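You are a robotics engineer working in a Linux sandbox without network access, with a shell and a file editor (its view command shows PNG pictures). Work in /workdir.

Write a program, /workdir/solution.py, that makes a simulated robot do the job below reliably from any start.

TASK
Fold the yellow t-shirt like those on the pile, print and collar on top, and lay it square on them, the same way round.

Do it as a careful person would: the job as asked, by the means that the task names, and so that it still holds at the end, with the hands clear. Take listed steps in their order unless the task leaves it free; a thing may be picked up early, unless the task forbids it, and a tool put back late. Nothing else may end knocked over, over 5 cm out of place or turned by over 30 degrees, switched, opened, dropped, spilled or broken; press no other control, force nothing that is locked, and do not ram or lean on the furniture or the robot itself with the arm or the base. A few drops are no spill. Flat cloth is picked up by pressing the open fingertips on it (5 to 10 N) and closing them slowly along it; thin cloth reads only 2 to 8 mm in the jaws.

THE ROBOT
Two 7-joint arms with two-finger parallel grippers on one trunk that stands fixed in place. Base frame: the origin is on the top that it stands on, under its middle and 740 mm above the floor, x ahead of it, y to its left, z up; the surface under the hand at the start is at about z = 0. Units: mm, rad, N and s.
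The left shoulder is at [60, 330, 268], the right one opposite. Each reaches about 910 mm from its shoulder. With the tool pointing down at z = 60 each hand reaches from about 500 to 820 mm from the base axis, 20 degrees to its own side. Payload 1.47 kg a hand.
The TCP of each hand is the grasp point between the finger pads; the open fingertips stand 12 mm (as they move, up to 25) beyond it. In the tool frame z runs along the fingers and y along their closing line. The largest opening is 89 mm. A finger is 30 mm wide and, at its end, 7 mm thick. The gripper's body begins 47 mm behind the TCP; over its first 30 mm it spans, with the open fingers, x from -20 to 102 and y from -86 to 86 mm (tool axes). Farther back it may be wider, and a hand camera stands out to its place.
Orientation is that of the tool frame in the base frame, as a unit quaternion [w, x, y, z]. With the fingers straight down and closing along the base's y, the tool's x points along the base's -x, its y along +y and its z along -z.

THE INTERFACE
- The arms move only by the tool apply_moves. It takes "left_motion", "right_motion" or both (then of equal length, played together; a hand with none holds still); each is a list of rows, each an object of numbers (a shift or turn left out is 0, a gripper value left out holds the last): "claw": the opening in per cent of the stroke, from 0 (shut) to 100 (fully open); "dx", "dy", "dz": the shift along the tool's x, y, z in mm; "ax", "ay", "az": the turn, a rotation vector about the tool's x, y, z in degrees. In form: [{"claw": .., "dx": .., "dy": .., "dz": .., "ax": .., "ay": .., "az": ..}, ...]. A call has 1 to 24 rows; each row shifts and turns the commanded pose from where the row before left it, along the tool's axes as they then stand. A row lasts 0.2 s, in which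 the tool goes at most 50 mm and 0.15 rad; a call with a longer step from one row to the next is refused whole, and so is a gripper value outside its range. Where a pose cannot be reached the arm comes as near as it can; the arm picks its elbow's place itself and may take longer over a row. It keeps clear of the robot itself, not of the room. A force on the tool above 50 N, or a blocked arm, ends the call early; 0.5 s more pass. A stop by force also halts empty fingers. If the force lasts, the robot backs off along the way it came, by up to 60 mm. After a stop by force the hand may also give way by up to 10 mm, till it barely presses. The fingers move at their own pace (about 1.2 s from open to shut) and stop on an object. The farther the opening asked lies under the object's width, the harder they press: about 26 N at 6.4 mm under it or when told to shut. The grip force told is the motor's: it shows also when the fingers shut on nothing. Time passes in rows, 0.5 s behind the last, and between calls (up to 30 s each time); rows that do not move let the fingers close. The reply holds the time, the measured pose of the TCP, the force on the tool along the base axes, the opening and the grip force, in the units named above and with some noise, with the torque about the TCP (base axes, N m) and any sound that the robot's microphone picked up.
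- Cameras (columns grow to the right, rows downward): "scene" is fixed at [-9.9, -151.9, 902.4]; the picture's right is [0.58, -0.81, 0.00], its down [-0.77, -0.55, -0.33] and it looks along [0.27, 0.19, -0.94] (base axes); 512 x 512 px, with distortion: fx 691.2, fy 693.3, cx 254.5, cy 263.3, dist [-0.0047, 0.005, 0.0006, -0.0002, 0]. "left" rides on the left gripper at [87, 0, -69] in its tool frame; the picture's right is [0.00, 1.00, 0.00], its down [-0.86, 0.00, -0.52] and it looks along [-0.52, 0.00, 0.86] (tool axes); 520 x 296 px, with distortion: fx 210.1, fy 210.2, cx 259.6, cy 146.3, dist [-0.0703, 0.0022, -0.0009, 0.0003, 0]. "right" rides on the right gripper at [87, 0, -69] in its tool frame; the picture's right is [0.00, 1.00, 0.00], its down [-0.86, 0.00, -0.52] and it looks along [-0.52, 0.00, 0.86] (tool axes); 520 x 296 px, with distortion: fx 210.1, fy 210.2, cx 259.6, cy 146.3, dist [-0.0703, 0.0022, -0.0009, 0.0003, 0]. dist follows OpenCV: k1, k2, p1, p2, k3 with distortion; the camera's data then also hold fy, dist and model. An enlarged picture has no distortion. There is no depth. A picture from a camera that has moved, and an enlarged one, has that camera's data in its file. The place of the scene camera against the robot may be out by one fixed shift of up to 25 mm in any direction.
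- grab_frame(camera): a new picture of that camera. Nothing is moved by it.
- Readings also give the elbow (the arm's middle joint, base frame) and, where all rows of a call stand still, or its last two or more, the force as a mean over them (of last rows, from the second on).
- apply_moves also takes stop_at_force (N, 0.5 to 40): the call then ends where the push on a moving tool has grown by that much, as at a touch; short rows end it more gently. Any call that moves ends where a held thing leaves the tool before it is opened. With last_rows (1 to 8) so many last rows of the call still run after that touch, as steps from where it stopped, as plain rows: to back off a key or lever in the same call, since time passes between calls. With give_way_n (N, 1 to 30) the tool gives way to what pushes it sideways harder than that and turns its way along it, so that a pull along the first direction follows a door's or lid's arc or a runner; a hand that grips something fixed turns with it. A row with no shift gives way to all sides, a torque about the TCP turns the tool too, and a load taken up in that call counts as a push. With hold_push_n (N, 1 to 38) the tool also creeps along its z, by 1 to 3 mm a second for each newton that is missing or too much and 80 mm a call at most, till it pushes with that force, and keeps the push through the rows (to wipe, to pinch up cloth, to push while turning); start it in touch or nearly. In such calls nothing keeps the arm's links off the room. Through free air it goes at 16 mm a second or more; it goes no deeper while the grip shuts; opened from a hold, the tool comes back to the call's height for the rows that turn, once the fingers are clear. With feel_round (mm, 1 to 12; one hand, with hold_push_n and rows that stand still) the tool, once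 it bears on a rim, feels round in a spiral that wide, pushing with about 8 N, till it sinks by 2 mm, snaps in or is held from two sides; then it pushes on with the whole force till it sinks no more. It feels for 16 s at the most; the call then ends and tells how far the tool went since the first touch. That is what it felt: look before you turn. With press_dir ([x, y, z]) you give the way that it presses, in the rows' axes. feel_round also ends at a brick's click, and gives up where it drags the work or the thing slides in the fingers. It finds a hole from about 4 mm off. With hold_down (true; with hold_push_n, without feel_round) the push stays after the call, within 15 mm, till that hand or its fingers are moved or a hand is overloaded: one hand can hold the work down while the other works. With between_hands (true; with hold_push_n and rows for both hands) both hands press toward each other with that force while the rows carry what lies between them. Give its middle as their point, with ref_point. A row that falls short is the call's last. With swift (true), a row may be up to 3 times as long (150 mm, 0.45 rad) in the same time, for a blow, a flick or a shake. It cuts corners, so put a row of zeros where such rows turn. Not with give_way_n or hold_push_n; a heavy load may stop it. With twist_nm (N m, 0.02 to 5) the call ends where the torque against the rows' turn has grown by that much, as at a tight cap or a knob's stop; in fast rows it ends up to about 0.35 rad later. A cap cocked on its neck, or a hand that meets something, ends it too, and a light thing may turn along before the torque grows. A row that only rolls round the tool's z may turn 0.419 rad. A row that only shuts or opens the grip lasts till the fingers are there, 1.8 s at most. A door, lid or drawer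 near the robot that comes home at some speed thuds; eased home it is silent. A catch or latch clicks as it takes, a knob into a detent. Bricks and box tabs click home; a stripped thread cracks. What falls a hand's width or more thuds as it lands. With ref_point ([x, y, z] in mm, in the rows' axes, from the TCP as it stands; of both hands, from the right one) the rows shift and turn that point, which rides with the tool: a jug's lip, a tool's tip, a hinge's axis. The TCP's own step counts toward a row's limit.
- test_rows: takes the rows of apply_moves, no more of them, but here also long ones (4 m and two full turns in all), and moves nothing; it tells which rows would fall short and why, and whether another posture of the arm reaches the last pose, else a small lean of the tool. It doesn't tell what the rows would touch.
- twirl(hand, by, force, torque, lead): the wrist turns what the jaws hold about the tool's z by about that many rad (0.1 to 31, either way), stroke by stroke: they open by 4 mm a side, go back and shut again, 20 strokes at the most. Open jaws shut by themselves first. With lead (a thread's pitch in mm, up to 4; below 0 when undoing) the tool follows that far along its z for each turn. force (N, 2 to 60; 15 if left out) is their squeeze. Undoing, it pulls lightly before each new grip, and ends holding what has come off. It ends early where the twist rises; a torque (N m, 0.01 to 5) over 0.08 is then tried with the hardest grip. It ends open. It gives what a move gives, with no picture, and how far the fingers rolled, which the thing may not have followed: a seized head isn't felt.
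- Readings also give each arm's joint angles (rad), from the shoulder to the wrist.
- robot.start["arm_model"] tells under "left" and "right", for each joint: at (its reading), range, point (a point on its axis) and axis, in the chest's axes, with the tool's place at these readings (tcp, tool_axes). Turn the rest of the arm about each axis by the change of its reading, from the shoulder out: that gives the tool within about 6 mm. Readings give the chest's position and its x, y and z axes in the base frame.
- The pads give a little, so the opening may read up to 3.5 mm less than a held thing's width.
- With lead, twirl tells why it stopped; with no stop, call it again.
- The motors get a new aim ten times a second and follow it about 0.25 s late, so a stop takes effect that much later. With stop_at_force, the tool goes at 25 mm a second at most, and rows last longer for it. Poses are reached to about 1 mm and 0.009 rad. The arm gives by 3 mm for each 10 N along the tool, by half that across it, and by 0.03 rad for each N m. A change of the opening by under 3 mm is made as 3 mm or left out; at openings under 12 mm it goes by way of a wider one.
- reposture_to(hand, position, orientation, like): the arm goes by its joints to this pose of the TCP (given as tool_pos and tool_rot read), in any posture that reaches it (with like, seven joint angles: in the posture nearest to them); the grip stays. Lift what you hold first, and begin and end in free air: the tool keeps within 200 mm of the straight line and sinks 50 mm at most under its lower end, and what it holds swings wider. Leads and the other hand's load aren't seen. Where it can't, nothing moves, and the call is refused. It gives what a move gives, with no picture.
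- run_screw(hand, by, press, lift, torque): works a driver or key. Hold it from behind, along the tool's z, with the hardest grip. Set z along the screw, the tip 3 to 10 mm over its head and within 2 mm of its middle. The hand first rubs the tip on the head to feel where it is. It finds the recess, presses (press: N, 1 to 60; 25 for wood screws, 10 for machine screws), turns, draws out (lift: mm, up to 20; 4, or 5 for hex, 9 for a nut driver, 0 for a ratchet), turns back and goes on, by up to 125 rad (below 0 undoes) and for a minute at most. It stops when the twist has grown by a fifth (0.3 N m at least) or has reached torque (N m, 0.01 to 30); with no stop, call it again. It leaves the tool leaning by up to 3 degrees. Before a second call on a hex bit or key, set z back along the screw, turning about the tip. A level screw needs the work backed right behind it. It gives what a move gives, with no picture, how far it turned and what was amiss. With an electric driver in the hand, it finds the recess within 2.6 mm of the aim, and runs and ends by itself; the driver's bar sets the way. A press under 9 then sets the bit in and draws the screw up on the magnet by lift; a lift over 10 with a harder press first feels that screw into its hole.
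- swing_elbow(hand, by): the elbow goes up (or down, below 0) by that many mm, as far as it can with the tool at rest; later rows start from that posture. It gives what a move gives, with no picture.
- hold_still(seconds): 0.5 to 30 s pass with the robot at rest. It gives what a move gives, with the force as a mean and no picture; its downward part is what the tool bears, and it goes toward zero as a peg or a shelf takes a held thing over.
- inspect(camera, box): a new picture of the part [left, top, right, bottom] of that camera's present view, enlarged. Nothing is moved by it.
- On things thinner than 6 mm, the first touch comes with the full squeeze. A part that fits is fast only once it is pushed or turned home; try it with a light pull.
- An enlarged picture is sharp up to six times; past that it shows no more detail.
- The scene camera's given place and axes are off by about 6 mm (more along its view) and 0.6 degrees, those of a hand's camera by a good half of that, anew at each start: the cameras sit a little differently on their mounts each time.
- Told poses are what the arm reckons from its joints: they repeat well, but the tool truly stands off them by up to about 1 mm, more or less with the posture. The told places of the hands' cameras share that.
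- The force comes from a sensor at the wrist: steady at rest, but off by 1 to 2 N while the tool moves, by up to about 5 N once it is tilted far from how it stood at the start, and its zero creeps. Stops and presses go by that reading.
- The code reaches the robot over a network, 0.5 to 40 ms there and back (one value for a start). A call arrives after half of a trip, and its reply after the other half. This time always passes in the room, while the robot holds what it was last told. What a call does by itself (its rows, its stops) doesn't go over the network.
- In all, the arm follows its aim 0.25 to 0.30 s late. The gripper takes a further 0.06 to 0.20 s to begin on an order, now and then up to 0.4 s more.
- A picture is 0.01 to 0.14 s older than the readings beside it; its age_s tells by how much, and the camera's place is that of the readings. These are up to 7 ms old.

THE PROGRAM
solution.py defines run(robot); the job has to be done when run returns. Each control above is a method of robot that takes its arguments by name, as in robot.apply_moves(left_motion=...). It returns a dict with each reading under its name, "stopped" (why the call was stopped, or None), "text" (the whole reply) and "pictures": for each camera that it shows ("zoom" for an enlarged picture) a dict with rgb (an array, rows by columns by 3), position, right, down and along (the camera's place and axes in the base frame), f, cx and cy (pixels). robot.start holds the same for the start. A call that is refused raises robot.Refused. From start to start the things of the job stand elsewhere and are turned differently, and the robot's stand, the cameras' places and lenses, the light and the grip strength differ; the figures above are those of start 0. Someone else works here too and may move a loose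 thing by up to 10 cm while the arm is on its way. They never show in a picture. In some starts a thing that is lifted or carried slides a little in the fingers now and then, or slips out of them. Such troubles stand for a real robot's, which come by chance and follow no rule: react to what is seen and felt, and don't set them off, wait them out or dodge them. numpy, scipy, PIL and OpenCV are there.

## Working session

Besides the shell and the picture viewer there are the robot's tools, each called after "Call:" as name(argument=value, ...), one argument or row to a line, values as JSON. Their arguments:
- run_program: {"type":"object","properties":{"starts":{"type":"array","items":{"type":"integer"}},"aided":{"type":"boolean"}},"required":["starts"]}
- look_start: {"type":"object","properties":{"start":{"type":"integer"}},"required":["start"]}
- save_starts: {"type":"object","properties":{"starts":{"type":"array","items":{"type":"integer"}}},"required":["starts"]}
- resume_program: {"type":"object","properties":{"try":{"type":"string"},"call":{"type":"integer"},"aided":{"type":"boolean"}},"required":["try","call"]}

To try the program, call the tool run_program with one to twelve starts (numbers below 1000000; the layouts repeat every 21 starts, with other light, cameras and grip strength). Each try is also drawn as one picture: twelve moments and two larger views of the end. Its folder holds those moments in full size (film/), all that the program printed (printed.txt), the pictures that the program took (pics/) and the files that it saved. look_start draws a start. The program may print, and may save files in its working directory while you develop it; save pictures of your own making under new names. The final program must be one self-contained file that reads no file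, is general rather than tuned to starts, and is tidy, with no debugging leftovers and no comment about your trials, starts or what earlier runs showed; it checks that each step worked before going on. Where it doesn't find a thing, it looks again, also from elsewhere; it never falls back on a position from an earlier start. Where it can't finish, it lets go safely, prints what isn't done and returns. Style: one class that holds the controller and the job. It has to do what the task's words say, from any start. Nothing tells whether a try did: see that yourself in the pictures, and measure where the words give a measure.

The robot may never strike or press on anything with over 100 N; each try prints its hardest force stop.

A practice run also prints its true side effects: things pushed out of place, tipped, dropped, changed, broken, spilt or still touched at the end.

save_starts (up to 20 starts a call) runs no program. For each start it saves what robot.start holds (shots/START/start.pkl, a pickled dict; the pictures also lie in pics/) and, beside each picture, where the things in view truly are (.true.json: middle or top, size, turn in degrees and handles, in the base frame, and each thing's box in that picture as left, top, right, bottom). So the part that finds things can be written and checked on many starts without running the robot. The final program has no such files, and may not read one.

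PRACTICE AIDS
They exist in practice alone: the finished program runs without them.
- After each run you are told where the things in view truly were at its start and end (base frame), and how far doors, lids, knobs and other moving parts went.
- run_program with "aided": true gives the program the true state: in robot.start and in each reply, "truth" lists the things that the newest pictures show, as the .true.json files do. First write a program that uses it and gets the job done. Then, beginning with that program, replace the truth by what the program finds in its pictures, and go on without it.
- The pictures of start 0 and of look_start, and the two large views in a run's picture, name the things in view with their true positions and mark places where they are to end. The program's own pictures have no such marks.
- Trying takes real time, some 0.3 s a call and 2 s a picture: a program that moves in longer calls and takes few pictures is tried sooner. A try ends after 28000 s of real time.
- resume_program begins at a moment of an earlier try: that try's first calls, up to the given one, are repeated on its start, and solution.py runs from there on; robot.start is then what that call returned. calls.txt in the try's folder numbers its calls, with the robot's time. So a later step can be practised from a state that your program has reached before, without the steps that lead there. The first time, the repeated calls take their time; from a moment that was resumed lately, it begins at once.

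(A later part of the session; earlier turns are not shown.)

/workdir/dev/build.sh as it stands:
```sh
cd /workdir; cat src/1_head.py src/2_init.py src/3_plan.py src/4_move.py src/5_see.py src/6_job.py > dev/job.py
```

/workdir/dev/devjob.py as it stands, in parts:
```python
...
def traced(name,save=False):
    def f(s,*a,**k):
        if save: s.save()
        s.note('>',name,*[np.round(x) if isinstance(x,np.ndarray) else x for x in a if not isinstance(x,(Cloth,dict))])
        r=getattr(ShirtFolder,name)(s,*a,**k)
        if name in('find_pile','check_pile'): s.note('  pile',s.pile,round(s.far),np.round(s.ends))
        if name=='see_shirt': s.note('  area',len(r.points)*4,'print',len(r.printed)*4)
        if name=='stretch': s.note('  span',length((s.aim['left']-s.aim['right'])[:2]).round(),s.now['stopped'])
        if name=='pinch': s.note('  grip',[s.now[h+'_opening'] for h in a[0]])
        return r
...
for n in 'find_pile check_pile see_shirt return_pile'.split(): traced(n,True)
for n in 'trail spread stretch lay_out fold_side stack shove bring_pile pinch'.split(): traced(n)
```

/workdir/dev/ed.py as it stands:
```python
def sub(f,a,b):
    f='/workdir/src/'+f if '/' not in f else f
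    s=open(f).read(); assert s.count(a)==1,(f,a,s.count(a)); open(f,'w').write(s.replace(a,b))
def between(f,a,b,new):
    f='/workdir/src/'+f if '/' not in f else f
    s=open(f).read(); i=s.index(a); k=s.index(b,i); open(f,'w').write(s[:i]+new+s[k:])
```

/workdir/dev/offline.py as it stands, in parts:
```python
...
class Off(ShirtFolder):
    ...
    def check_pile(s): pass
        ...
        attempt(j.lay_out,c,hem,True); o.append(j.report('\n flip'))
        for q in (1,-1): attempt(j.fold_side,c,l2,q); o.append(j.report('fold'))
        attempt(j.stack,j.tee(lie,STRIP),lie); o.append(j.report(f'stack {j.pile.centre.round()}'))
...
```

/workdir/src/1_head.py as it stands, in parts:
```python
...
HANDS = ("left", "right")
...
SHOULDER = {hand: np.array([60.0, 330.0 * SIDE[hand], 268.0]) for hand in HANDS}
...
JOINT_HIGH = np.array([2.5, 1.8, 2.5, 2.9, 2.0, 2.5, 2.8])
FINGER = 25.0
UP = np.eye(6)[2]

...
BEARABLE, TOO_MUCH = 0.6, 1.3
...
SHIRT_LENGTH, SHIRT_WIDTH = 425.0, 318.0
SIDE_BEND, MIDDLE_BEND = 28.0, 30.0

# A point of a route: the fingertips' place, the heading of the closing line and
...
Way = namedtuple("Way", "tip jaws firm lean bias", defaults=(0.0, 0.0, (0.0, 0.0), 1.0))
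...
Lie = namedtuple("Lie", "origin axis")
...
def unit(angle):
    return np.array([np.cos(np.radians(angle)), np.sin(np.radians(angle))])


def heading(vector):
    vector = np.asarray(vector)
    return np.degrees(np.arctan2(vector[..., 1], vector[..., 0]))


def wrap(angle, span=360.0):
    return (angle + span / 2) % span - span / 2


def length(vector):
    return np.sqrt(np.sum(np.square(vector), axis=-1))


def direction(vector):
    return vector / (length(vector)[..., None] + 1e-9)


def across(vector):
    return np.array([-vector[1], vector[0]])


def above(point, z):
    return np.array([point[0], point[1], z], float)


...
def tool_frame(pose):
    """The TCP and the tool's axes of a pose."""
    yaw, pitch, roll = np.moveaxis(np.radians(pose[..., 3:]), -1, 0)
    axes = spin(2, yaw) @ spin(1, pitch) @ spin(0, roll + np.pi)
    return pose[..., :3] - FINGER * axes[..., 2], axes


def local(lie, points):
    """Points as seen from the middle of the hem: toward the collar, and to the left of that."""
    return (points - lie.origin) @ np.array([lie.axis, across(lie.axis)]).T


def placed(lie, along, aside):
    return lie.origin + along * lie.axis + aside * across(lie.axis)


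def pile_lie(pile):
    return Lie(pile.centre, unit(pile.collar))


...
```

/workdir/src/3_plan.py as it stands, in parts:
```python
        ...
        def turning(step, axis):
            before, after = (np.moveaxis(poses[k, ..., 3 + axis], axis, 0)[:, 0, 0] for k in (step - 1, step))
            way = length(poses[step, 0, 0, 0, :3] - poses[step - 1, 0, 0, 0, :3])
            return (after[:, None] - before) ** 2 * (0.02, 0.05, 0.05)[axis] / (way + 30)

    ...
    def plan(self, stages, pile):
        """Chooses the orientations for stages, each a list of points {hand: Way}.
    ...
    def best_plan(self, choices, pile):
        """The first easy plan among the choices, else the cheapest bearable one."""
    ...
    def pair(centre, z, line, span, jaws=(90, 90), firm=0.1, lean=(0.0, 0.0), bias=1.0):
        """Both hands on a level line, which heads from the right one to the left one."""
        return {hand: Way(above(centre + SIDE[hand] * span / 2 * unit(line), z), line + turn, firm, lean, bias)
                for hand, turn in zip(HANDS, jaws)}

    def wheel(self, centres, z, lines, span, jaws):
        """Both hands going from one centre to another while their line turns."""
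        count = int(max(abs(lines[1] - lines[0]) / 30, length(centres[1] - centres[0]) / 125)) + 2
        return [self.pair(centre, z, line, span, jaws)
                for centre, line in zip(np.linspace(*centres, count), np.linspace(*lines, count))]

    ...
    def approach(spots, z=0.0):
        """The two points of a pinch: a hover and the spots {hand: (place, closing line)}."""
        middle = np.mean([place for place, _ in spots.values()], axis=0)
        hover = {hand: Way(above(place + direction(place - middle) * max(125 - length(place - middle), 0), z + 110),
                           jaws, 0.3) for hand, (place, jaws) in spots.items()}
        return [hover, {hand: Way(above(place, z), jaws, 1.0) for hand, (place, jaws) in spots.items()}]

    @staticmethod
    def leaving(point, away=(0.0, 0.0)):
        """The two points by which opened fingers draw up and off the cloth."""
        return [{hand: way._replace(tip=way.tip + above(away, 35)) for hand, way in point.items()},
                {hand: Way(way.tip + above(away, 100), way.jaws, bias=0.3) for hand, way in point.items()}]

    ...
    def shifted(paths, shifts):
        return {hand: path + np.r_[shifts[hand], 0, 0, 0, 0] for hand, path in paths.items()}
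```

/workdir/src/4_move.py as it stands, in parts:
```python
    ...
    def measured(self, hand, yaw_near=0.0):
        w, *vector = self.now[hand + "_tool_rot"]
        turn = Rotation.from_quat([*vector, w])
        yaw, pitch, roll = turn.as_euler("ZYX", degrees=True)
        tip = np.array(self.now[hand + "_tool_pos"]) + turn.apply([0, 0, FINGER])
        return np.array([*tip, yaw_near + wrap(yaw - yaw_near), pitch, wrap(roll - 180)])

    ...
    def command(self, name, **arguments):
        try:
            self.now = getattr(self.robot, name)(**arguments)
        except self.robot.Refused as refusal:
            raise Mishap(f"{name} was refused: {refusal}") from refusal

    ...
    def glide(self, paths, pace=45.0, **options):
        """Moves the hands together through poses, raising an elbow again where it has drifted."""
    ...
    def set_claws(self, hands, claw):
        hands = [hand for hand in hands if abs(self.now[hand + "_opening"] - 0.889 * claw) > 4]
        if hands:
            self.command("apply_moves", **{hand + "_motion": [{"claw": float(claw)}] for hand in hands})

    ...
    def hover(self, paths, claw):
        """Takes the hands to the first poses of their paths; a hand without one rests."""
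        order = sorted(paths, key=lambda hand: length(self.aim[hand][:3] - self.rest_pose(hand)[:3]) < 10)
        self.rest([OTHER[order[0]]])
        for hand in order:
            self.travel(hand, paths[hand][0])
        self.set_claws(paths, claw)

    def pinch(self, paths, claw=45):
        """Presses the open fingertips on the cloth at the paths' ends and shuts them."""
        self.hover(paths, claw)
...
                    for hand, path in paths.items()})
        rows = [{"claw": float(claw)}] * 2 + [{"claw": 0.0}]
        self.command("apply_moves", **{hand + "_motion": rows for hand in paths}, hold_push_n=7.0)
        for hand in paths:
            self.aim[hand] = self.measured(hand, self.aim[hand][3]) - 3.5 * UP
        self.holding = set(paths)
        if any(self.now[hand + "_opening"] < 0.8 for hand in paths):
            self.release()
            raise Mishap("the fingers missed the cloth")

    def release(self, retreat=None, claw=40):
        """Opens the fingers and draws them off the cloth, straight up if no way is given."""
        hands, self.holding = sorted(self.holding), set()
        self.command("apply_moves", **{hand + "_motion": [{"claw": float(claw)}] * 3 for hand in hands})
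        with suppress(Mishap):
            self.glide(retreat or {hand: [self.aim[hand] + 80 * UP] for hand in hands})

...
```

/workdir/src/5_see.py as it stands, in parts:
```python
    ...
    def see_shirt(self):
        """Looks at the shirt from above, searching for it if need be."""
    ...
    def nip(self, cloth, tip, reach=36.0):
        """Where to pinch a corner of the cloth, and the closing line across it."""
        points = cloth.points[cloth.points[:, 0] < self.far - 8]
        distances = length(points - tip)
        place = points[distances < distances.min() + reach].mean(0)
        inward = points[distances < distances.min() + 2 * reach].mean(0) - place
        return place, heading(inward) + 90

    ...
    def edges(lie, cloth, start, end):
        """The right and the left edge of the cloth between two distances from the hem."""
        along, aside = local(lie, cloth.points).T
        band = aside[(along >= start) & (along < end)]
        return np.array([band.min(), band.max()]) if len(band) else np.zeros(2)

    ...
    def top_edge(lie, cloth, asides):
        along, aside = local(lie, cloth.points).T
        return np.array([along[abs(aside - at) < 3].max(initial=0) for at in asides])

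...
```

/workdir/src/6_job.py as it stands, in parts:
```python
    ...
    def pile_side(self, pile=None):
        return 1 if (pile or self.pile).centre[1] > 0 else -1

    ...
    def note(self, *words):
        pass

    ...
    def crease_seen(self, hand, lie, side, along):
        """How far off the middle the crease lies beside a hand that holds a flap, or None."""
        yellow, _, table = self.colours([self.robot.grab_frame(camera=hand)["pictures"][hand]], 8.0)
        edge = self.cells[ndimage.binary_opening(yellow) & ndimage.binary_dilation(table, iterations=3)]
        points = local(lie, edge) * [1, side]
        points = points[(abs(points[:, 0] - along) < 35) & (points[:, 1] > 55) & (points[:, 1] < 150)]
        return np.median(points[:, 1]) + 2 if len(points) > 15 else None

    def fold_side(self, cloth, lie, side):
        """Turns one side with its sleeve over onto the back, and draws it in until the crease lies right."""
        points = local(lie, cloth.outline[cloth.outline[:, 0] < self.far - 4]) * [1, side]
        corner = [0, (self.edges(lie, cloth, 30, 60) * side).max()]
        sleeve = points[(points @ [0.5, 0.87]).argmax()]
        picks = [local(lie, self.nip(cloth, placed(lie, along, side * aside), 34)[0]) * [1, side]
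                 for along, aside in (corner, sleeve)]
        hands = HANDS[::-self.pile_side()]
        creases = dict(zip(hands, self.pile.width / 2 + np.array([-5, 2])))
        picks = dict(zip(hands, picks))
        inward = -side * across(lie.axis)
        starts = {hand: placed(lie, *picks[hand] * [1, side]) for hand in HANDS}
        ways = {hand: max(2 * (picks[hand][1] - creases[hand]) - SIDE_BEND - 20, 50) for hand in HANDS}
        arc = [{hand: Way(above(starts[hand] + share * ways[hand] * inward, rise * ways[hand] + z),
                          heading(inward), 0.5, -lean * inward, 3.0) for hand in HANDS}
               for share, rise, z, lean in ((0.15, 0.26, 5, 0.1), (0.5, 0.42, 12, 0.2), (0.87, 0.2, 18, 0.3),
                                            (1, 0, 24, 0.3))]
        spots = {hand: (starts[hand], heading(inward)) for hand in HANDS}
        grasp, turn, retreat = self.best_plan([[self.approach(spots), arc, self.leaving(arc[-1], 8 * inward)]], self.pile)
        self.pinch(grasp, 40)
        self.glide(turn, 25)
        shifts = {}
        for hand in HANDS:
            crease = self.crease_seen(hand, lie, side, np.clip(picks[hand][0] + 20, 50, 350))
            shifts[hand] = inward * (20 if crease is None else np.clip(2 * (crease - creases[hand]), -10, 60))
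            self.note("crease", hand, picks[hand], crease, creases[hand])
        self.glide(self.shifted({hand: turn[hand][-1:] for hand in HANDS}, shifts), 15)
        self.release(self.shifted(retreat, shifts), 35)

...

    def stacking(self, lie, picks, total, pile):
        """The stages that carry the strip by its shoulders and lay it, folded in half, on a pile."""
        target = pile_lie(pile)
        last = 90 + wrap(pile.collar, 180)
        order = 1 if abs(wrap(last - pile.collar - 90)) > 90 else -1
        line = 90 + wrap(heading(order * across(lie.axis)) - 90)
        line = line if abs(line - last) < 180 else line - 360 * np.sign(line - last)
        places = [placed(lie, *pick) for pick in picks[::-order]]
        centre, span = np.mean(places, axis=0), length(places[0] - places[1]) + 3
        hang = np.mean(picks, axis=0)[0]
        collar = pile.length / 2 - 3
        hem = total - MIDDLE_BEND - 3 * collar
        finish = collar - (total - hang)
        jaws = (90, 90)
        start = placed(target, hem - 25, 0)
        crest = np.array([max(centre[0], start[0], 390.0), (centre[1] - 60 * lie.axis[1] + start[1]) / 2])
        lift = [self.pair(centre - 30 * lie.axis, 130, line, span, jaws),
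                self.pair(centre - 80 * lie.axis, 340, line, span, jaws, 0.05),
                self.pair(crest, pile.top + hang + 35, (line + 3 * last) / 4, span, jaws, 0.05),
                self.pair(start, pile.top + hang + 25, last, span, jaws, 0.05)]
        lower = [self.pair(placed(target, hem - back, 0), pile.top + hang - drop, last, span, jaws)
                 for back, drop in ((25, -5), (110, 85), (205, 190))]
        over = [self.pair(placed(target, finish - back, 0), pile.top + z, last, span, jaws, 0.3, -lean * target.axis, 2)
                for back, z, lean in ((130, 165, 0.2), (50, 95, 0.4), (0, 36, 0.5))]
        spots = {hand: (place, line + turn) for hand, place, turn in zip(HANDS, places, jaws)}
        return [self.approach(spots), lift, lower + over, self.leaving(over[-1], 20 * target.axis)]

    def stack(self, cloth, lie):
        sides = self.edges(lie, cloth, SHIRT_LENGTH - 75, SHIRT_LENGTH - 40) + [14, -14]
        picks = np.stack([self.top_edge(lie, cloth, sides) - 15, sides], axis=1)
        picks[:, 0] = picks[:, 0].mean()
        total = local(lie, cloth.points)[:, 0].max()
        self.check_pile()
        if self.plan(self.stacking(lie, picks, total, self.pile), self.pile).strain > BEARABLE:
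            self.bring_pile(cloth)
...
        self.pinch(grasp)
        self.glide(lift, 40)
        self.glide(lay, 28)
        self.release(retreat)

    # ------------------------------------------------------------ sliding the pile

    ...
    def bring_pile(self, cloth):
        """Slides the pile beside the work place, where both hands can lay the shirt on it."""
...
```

Call:
resume_program(
  try="028_start4",
  call=151,
  aided=true,
)

```text
start 4: the program ran to its end; ended at 291 s after 11 calls; force stops 0; side effects: none; picture: runs/030_start4/film.png
truly, at the start (base frame, mm): yellow t-shirt middle [306.0, -7.0, 26.0], its own corners (two of the hem, then the upper outer ends) [[288.0, -4.0, 1.0], [331.0, -55.0, 1.0], [358.0, -87.0, 5.0], [229.0, 54.0, 1.0]], the middle of its top edge [326.0, -121.0, 1.0], 24% lying open; folded yellow t-shirt middle [351.0, 310.0, 52.0], turned 89.0 degrees; folded yellow t-shirt middle [344.0, 305.0, 31.0], turned 90.0 degrees; folded yellow t-shirt middle [351.0, 314.0, 10.0], turned 88.0 degrees
truly, at the end (base frame, mm): yellow t-shirt middle [340.0, 299.0, 81.0], its own corners (two of the hem, then the upper outer ends) [[270.0, 288.0, 64.0], [278.0, 321.0, 73.0], [342.0, 362.0, 73.0], [364.0, 239.0, 71.0]], the middle of its top edge [262.0, 301.0, 100.0], 21% lying open; folded yellow t-shirt middle [350.0, 317.0, 52.0], turned 91.0 degrees; folded yellow t-shirt middle [342.0, 311.0, 31.0], turned 92.0 degrees; folded yellow t-shirt middle [350.0, 315.0, 10.0], turned 88.0 degrees
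```

```bash
cd /workdir; python3 dev/sheet.py last 'pics/*' 2 800; cat runs/030*/moves.txt | cut -c1-200
```

```text
[6s t=279 c153] reposture_to {'hand': 'left'} l:[400, 440, 261, 0, 0, 0] F[0.5, 0.5, 0.2] o35.1 q3=-0.0 e-5 r:[255, 240, 188, -74, 0, 12] F[-0.8, 0.1, -0.6] o35.7 q3=0.0 e103  
[11s t=283 c154] reposture_to {'hand': 'right'} l:[400, 440, 261, 0, 0, 0] F[0.3, 0.5, 0.2] o35.1 q3=-0.0 e-6 r:[400, -440, 259, 0, 0, 0] F[-0.9, -0.1, -0.6] o35.7 q3=-0.0 e-6  
[12s t=285 c155] apply_moves {'left_motion': 1, 'right_motion': 1} l:[400, 440, 260, 0, 0, 0] F[0.3, 0.5, 0.1] o88.8 q3=-0.0 e-6 r:[400, -440, 260, 0, 0, 0] F[-0.9, -0.2, -0.3] o88.5 q3=-0.0 e-6  
[15s t=287 c156] reposture_to {'hand': 'right'} l:[400, 440, 260, 0, 0, 0] F[0.3, 0.6, 0.1] o88.8 q3=-0.0 e-6 r:[348, 115, 129, 90, -40, 0] F[-0.4, -0.5, -0.5] o88.5 q3=0.2 e107  
[18s t=289 c157] apply_moves {'right_motion': 4} l:[400, 440, 260, 0, 0, 0] F[0.2, 0.5, 0.1] o88.8 q3=-0.0 e-5 r:[348, 146, 61, 91, -70, -1] F[-0.3, -1.2, -0.3] o88.5 q3=0.2 e195  
[23s t=291 c160] apply_moves {'right_motion': 7} l:[400, 440, 261, 0, 0, 0] F[0.4, 0.5, 0.1] o88.8 q3=-0.0 e-6 r:[309, 256, 161, 90, -30, 0] F[0.1, -0.3, -0.7] o88.5 q3=0.1 e125  
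```

View /workdir/tmp/a.png

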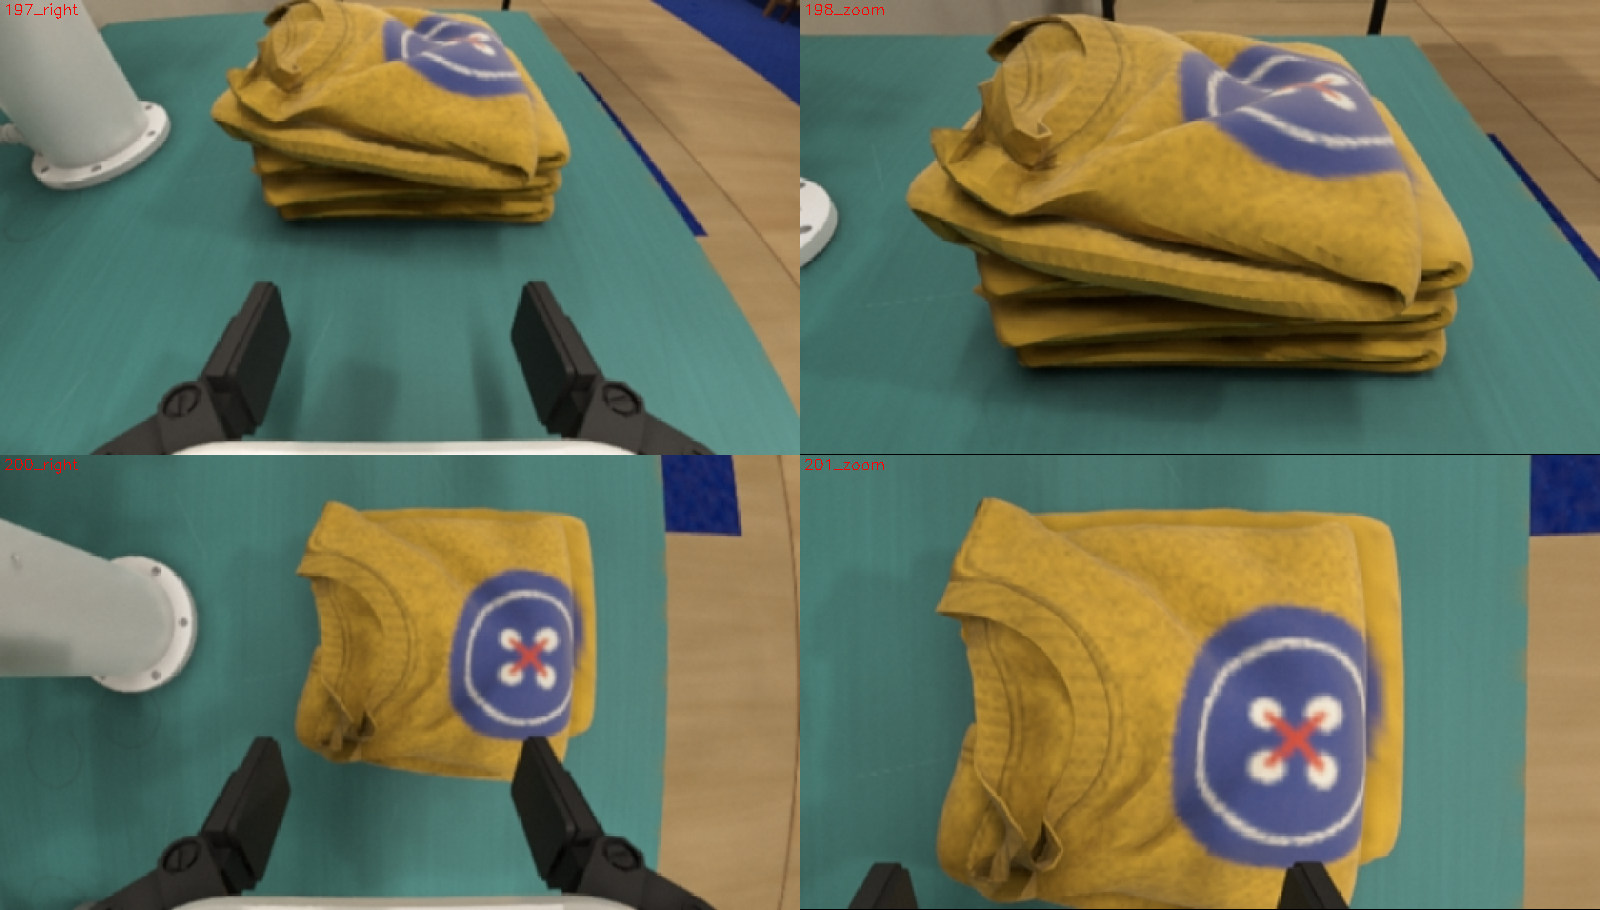

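```bash
cd /workdir; python3 - <<'EOF'
import sys; sys.path.insert(0,'dev')
from ed import *
P='3_plan.py'; M='4_move.py'; S='5_see.py'; J='6_job.py'
sub(P,"way.tip + above(away, 35))","way.tip + above(away, rise))")
sub(P,"def leaving(point, away=(0.0, 0.0)):","def leaving(point, away=(0.0, 0.0), rise=35.0):")
between(M,"    def pinch(","        for hand in paths:\n            self.aim[hand] = self.measured(hand, self.aim",'''    def pinch(self, paths, claw=45, pinned=None):
        """Presses the open fingertips on the cloth at the paths' ends and shuts them.

        The finger on the side that pinned points to stays in its place, so that the cloth does too.
        """
        self.hover(paths, claw)
        self.glide({hand: path[-1] + np.outer([45, 9 + 15 * abs(np.sin(np.radians(path[-1, 4])))], UP)
                    for hand, path in paths.items()})
        claws = np.array([claw, claw, 0] if pinned is None else [claw, *np.linspace(claw, 15, 5), 0], float)
        motions = {}
        for hand, path in paths.items():
            sign = 0 if pinned is None else np.sign(tool_frame(path[-1])[1][:2, 1] @ pinned)
            shifts = -sign * np.diff(claws, prepend=claw) * STROKE / 200
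            motions[hand + "_motion"] = [{"claw": now, "dy": dy} for now, dy in zip(claws.tolist(), shifts.tolist())]
        self.command("apply_moves", **motions, hold_push_n=7.0)
''')
sub('1_head.py',"FINGER = 25.0\n","FINGER, STROKE = 25.0, 89.0\n")
sub(M,"- 0.889 * claw)","- STROKE * claw / 100)")
between(J,"    def fold_side(","    def stacking(",'''    def turning(self, starts, ways, inward, jaws):
        """The stages that pinch a flap at starts {hand: place} and turn it over by ways {hand: distance}."""
        arc = [{hand: Way(above(start + share * ways[hand] * inward, rise * ways[hand] + z), jaws, 0.5,
                          -lean * inward, 3.0) for hand, start in starts.items()}
               for share, rise, z, lean in ((0.15, 0.26, 5, 0.1), (0.5, 0.42, 12, 0.2), (0.87, 0.2, 18, 0.3),
                                            (1, 0, 22, 0.3))]
        spots = {hand: (start, jaws) for hand, start in starts.items()}
        return [self.approach(spots), arc, self.leaving(arc[-1], 35 * inward, 0)]

    def fold_side(self, cloth, lie, side, creases):
        """Turns one side over onto the back, with its crease that far off the middle at hem and sleeve."""
        points = local(lie, cloth.outline[cloth.outline[:, 0] < self.far - 4]) * [1, side]
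        corner = [0, (self.edges(lie, cloth, 30, 60) * side).max()]
        sleeve = points[(points @ [0.4, 0.92]).argmax()]
        inward = -side * across(lie.axis)
        hands = HANDS[::-self.pile_side()]
        starts = {hand: self.nip(cloth, placed(lie, along, side * aside), 34)[0] - 6 * inward
                  for hand, (along, aside) in zip(hands, (corner, sleeve))}
        picks = {hand: local(lie, start + 17 * inward) * [1, side] for hand, start in starts.items()}
        creases = dict(zip(hands, creases))
        ways = {hand: max(2 * (picks[hand][1] - creases[hand]) - SIDE_BEND - 20, 35) + 17 for hand in HANDS}
        grasp, turn, retreat = self.best_plan([self.turning(starts, ways, inward, heading(inward))], self.pile)
        self.pinch(grasp, 40, inward)
        self.glide(turn, 25)
        shifts = {}
        for hand in HANDS:
            crease = self.crease_seen(hand, lie, side, np.clip(picks[hand][0] + 20, 50, 350))
            shifts[hand] = inward * (20 if crease is None else np.clip(2 * (crease - creases[hand]), -10, 60))
            self.note("crease", hand, picks[hand], crease, creases[hand])
        self.glide(self.shifted({hand: turn[hand][-1:] for hand in HANDS}, shifts), 15)
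        self.release(self.shifted(retreat, shifts), 35)

    def tuck(self, lie, along, side, edge, beyond):
        """Turns in a tip that sticks out beyond the strip's edge."""
        inward = -side * across(lie.axis)
        start = placed(lie, along, side * (edge + max(beyond - 10, 11)))
        hands = sorted(HANDS, key=lambda hand: length(SHOULDER[hand][:2] - start))
        choices = [self.turning({hand: start}, {hand: 2 * beyond + 35}, inward, heading(lie.axis)) for hand in hands]
        grasp, turn, retreat = self.best_plan(choices, self.pile)
        self.pinch(grasp)
        self.glide(turn, 25)
        self.release(retreat, 35)

    def strip_lie(self, cloth, lie):
        """The middle line of the strip, and its edges row by row."""
        for _ in range(2):
            sides = np.array([self.edges(lie, cloth, row - 5, row + 5) for row in ROWS])
            first, second = (np.median(half.mean(1)) for half in np.array_split(sides, 2))
            start, end = (placed(lie, half.mean(), aside) for half, aside in zip(np.array_split(ROWS, 2), (first, second)))
            lie = Lie(start, direction(end - start))
            lie = Lie(placed(lie, np.percentile(local(lie, cloth.points)[:, 0], 1) - 4, 0), lie.axis)
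        return lie, np.array([self.edges(lie, cloth, row - 5, row + 5) for row in ROWS]) * [-1, 1]

    def fold_sides(self, cloth, lie):
        """Folds the spread shirt into a strip as wide as the pile. Returns the cloth and its lie."""
        first = 1 if across(lie.axis)[0] > 0 else -1
        for side in (first, -first):
            self.fold_side(cloth, lie, side, self.pile.width / 2 + np.array([-4, 3]))
            cloth = self.see_shirt()
        return self.tidy(cloth, lie)

    def tidy(self, cloth, lie):
        for attempt in range(4):
            lie, halves = self.strip_lie(cloth, lie)
            self.note("strip", *halves[::3].T.round())
            edge = np.median(halves[len(ROWS) // 2:], axis=0)
            row, column = np.unravel_index((halves - edge).argmax(), halves.shape)
            beyond = halves[row, column] - edge[column]
            if beyond < 9:
                break
            self.tuck(lie, ROWS[row], 2 * column - 1, edge[column], beyond)
            cloth = self.see_shirt()
        return cloth, lie

''')
sub('1_head.py',"SIDE_BEND, MIDDLE_BEND = 28.0, 30.0\n","SIDE_BEND, MIDDLE_BEND = 18.0, 30.0\n\n# Where along the folded strip its edges are measured.\nROWS = np.arange(30.0, 390.0, 10.0)\n")
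between(J,"    def stacking(","    # ------------------------------------------------------------ sliding",'''    def stacking(self, lie, picks, total, pile):
        """The stages that carry the strip by its shoulders and lay it, folded in half, on a pile."""
        last = 90 + wrap(pile.collar, 180)
        order = 1 if abs(wrap(last - pile.collar - 90)) > 90 else -1
        line = 90 + wrap(heading(order * across(lie.axis)) - 90)
        line = line if abs(line - last) < 180 else line - 360 * np.sign(line - last)
        places = [placed(lie, *pick) for pick in picks[::-order]]
        centre, span = np.mean(places, axis=0), length(places[0] - places[1]) + 2
        along, aside = np.mean(picks, axis=0)
        target = Lie(placed(pile_lie(pile), 0, -aside), unit(pile.collar))
        hang = along - 15
        collar = pile.length / 2 + 2
        hem = total - MIDDLE_BEND - 3 * collar
        finish = collar - (total - hang)
        jaws = (90, 90)
        high = pile.top + hang + 40
        crest = centre - 90 * lie.axis
        lift = [self.pair(centre - 25 * lie.axis, 130, line, span, jaws), self.pair(crest, 340, line, span, jaws)]
        lift += self.wheel((crest, placed(target, hem + 25, 0)), high, (line, last), span, jaws)
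        lower = [self.pair(placed(target, hem - back, 0), pile.top + hang - drop, last, span, jaws)
                 for back, drop in ((-15, -15), (25, 35), (130, 120), (207, 125), (207, 190))]
        over = [self.pair(placed(target, finish - back, 0), pile.top + z, last, span, jaws, 0.3, -lean * target.axis, 2)
                for back, z, lean in ((130, 160, 0.2), (50, 90, 0.4), (0, 32, 0.5))]
        spots = {hand: (place, line + turn) for hand, place, turn in zip(HANDS, places, jaws)}
        return [self.approach(spots), lift, lower + over, self.leaving(over[-1], 38 * target.axis, 0)]

    def stack(self, cloth, lie):
        sides = self.edges(lie, cloth, SHIRT_LENGTH - 45, SHIRT_LENGTH - 30) + [8, -8]
        picks = np.stack([self.top_edge(lie, cloth, sides) - 8, sides], axis=1)
        picks[:, 0] = picks[:, 0].min()
        total = local(lie, cloth.points)[:, 0].max()
        self.note("picks", picks.ravel(), total)
        self.check_pile()
        if self.plan(self.stacking(lie, picks, total, self.pile), self.pile).strain > BEARABLE:
            self.bring_pile(cloth)
        grasp, lift, lay, retreat = self.best_plan([self.stacking(lie, picks, total, self.pile)], self.pile)
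        self.pinch(grasp, 36)
        self.glide(lift, 32)
        self.command("hold_still", seconds=2.0)
        self.glide(lay, 24)
        self.release(retreat, 30)

''')
sub('dev/offline.py',"attempt(j.fold_side,c,l2,q)","attempt(j.fold_side,c,l2,q,[86,93])")
sub('dev/devjob.py',"'trail spread","'tuck trail spread")
sub('dev/devjob.py',"        s.note('>',name,","        s.note('>',name,")
EOF
bash dev/build.sh; (python3 dev/offline.py 4 19 > tmp/o1 2>&1 &) ; python3 dev/offline.py 0 15; sleep 3; cat tmp/o1
```

```text
== 0 work [360.  -0.] trail:0/0.00 trail:0/0.00 trail:0/0.00 spread:1/0.00 spread2:2/0.08 spread2:2/0.08 lay:9/0.07 lay:9/0.07 
 flip:10/0.03 fold:5/0.04 fold:3/0.03 stack [ 265. -425.]:22/0.12,22/0.12 11s
== 15 work [277.   0.] trail:1/0.00 trail:0/0.00 trail:0/0.00 spread:0/0.00 spread2:0/0.00 spread2:0/0.00 lay:10/0.07 lay:8/0.07 
 flip:11/0.01,19/0.48 fold:11/0.14 fold:6/0.02 stack [290. 512.]:40/0.07,40/0.07 15s
== 4 work [360.   -48.98] trail:1/0.00 trail:1/0.00 trail:0/0.00 spread:1/0.00 spread2:1/0.01 spread2:2/0.02 lay:8/0.04 lay:7/0.04 
 flip:10/0.02 fold:7/0.16 fold:5/0.02 stack [351. 310.]:17/0.04,17/0.04 13s
```

```bash
cd /workdir; ls; wc -l src/*.py; cat src/1_head.py src/2_init.py
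```

```text
dev
pics
runs
shots
solution.py
src
start0
tmp
  151 src/1_head.py
   14 src/2_init.py
  228 src/3_plan.py
  158 src/4_move.py
  253 src/5_see.py
  387 src/6_job.py
 1191 total
"""Spreads a crumpled t-shirt, folds it with two hands and lays it on the pile.

Lengths are in mm and angles in degrees, but for joint angles (rad). A pose is
[x, y, z, yaw, pitch, roll] of the shut fingertips; at zero angles the fingers
point down and the hand's camera is on the far side.
"""
from collections import namedtuple
from contextlib import suppress
from itertools import product

import cv2
import numpy as np
from scipy import ndimage
from scipy.spatial.transform import Rotation

HANDS = ("left", "right")
SIDE = {"left": 1, "right": -1}
OTHER = {"left": "right", "right": "left"}

# The arms. The left one counts joints 1, 3, 5 and 7 the other way round.
SHOULDER = {hand: np.array([60.0, 330.0 * SIDE[hand], 268.0]) for hand in HANDS}
SENSE = {"left": np.array([-1, 1, -1, 1, -1, 1, -1]), "right": np.ones(7)}
LINKS = np.array([[0, 0, 0], [0, 0, 0], [52.5, 0, 293], [-77.5, 0, 342.5],
                  [0, 0, 0], [-76, 0, 0], [0, 0, 247]])
FLANGE = np.diag([-1.0, -1.0, 1.0])
JOINT_LOW = np.array([-2.5, -1.7, -2.5, 0.9, -2.0, 0.35, -2.8])
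JOINT_HIGH = np.array([2.5, 1.8, 2.5, 2.9, 2.0, 2.5, 2.8])
FINGER, STROKE = 25.0, 89.0
UP = np.eye(6)[2]

# Balls that cover an arm: link, centre in that link's axes, radius.
BALLS = np.array([
    [2, 0, 0, 0, 78], [2, 0, 0, 110, 60], [2, 10, 0, 205, 58], [3, 0, 0, 0, 62],
    [3, -60, 0, 85, 55], [3, -77, 0, 170, 48], [3, -77, 0, 255, 50], [5, 0, 0, 0, 55],
    [6, 0, 0, 0, 50], [6, 0, 0, 65, 46], [6, 0, 20, 130, 42], [6, 0, -20, 130, 42],
    [6, 0, 42, 188, 24], [6, 0, -42, 188, 24], [6, -50, 0, 140, 24], [6, -85, 0, 175, 26]])
RADII = BALLS[:, 4].astype(np.float32)
WRIST = 7

# Upright things on the table (x, y, radius, height) and how far the arms may swing.
COLUMNS = np.array([[60, 330, 64, 200], [60, -330, 64, 200], [5, 0, 52, 260], [-25, 0, 22, 900]])
REAR_LIMIT, FRONT_LIMIT, SIDE_ROOM, TABLE_DEPTH = -150.0, 665.0, 250.0, 730.0

# The tool orientations among which a path is chosen.
YAWS = np.arange(-180, 181, 15.0)
PITCHES = np.arange(-60, 61, 12.0)
ROLLS = np.arange(-36, 37, 12.0)

# A plan is begun only with a strain under the first; a move is given up at the second.
BEARABLE, TOO_MUCH = 0.6, 1.3

# The grid on which pictures are laid flat.
CELL = 2.0
ORIGIN = np.array([0.0, -960.0])
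GRID = (360, 1060)

# The shirt: its length, the width of its body, and the cloth that a fold's bend takes up.
SHIRT_LENGTH, SHIRT_WIDTH = 425.0, 318.0
SIDE_BEND, MIDDLE_BEND = 18.0, 30.0

# Where along the folded strip its edges are measured.
ROWS = np.arange(30.0, 390.0, 10.0)

# A point of a route: the fingertips' place, the heading of the closing line and
# the horizontal direction of the fingers, each with its weight. A firm closing
# line (1 or more) is also kept level.
Way = namedtuple("Way", "tip jaws firm lean bias", defaults=(0.0, 0.0, (0.0, 0.0), 1.0))
Plan = namedtuple("Plan", "cost strain paths")
Pile = namedtuple("Pile", "centre collar length width top")
Cloth = namedtuple("Cloth", "points outline printed")
Lie = namedtuple("Lie", "origin axis")


class Mishap(Exception):
    """A step did not work out."""


def unit(angle):
    return np.array([np.cos(np.radians(angle)), np.sin(np.radians(angle))])


def heading(vector):
    vector = np.asarray(vector)
    return np.degrees(np.arctan2(vector[..., 1], vector[..., 0]))


def wrap(angle, span=360.0):
    return (angle + span / 2) % span - span / 2


def length(vector):
    return np.sqrt(np.sum(np.square(vector), axis=-1))


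def direction(vector):
    return vector / (length(vector)[..., None] + 1e-9)


def across(vector):
    return np.array([-vector[1], vector[0]])


def above(point, z):
    return np.array([point[0], point[1], z], float)


def excess(amount):
    return np.square(np.maximum(amount, 0))


def spin(axis, angle):
    """Rotation matrices about one coordinate axis; angle in rad."""
    first, second = (axis + 1) % 3, (axis + 2) % 3
    matrix = np.zeros(np.shape(angle) + (3, 3))
    matrix[..., axis, axis] = 1
    matrix[..., first, first] = matrix[..., second, second] = np.cos(angle)
    matrix[..., second, first] = np.sin(angle)
    matrix[..., first, second] = -matrix[..., second, first]
    return matrix


def tool_frame(pose):
    """The TCP and the tool's axes of a pose."""
    yaw, pitch, roll = np.moveaxis(np.radians(pose[..., 3:]), -1, 0)
    axes = spin(2, yaw) @ spin(1, pitch) @ spin(0, roll + np.pi)
    return pose[..., :3] - FINGER * axes[..., 2], axes


def local(lie, points):
    """Points as seen from the middle of the hem: toward the collar, and to the left of that."""
    return (points - lie.origin) @ np.array([lie.axis, across(lie.axis)]).T


def placed(lie, along, aside):
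    return lie.origin + along * lie.axis + aside * across(lie.axis)


def pile_lie(pile):
    return Lie(pile.centre, unit(pile.collar))


def pile_corners(pile, margin=0.0):
    return np.array([placed(pile_lie(pile), a * (pile.length / 2 + margin), b * (pile.width / 2 + margin))
                     for a, b in ((1, 1), (1, -1), (-1, -1), (-1, 1))])


def pile_distance(pile, points):
    """How far points lie outside the pile's outline."""
    return length(np.maximum(abs(local(pile_lie(pile), points)) - [pile.length / 2, pile.width / 2], 0))


class ShirtFolder:
    """The controller of both arms, and the job."""

    def __init__(self, robot):
        self.robot = robot
        self.now = robot.hold_still(seconds=0.5)
        self.aim = {hand: self.measured(hand) for hand in HANDS}
        self.cells = ORIGIN + CELL * np.moveaxis(np.indices(GRID), 0, -1)
        self.far, self.ends = 600.0, (-400.0, 600.0)
        self.pile = None
        self.home = None
        self.spot = np.array([330.0, 0.0])
        self.holding = set()
```

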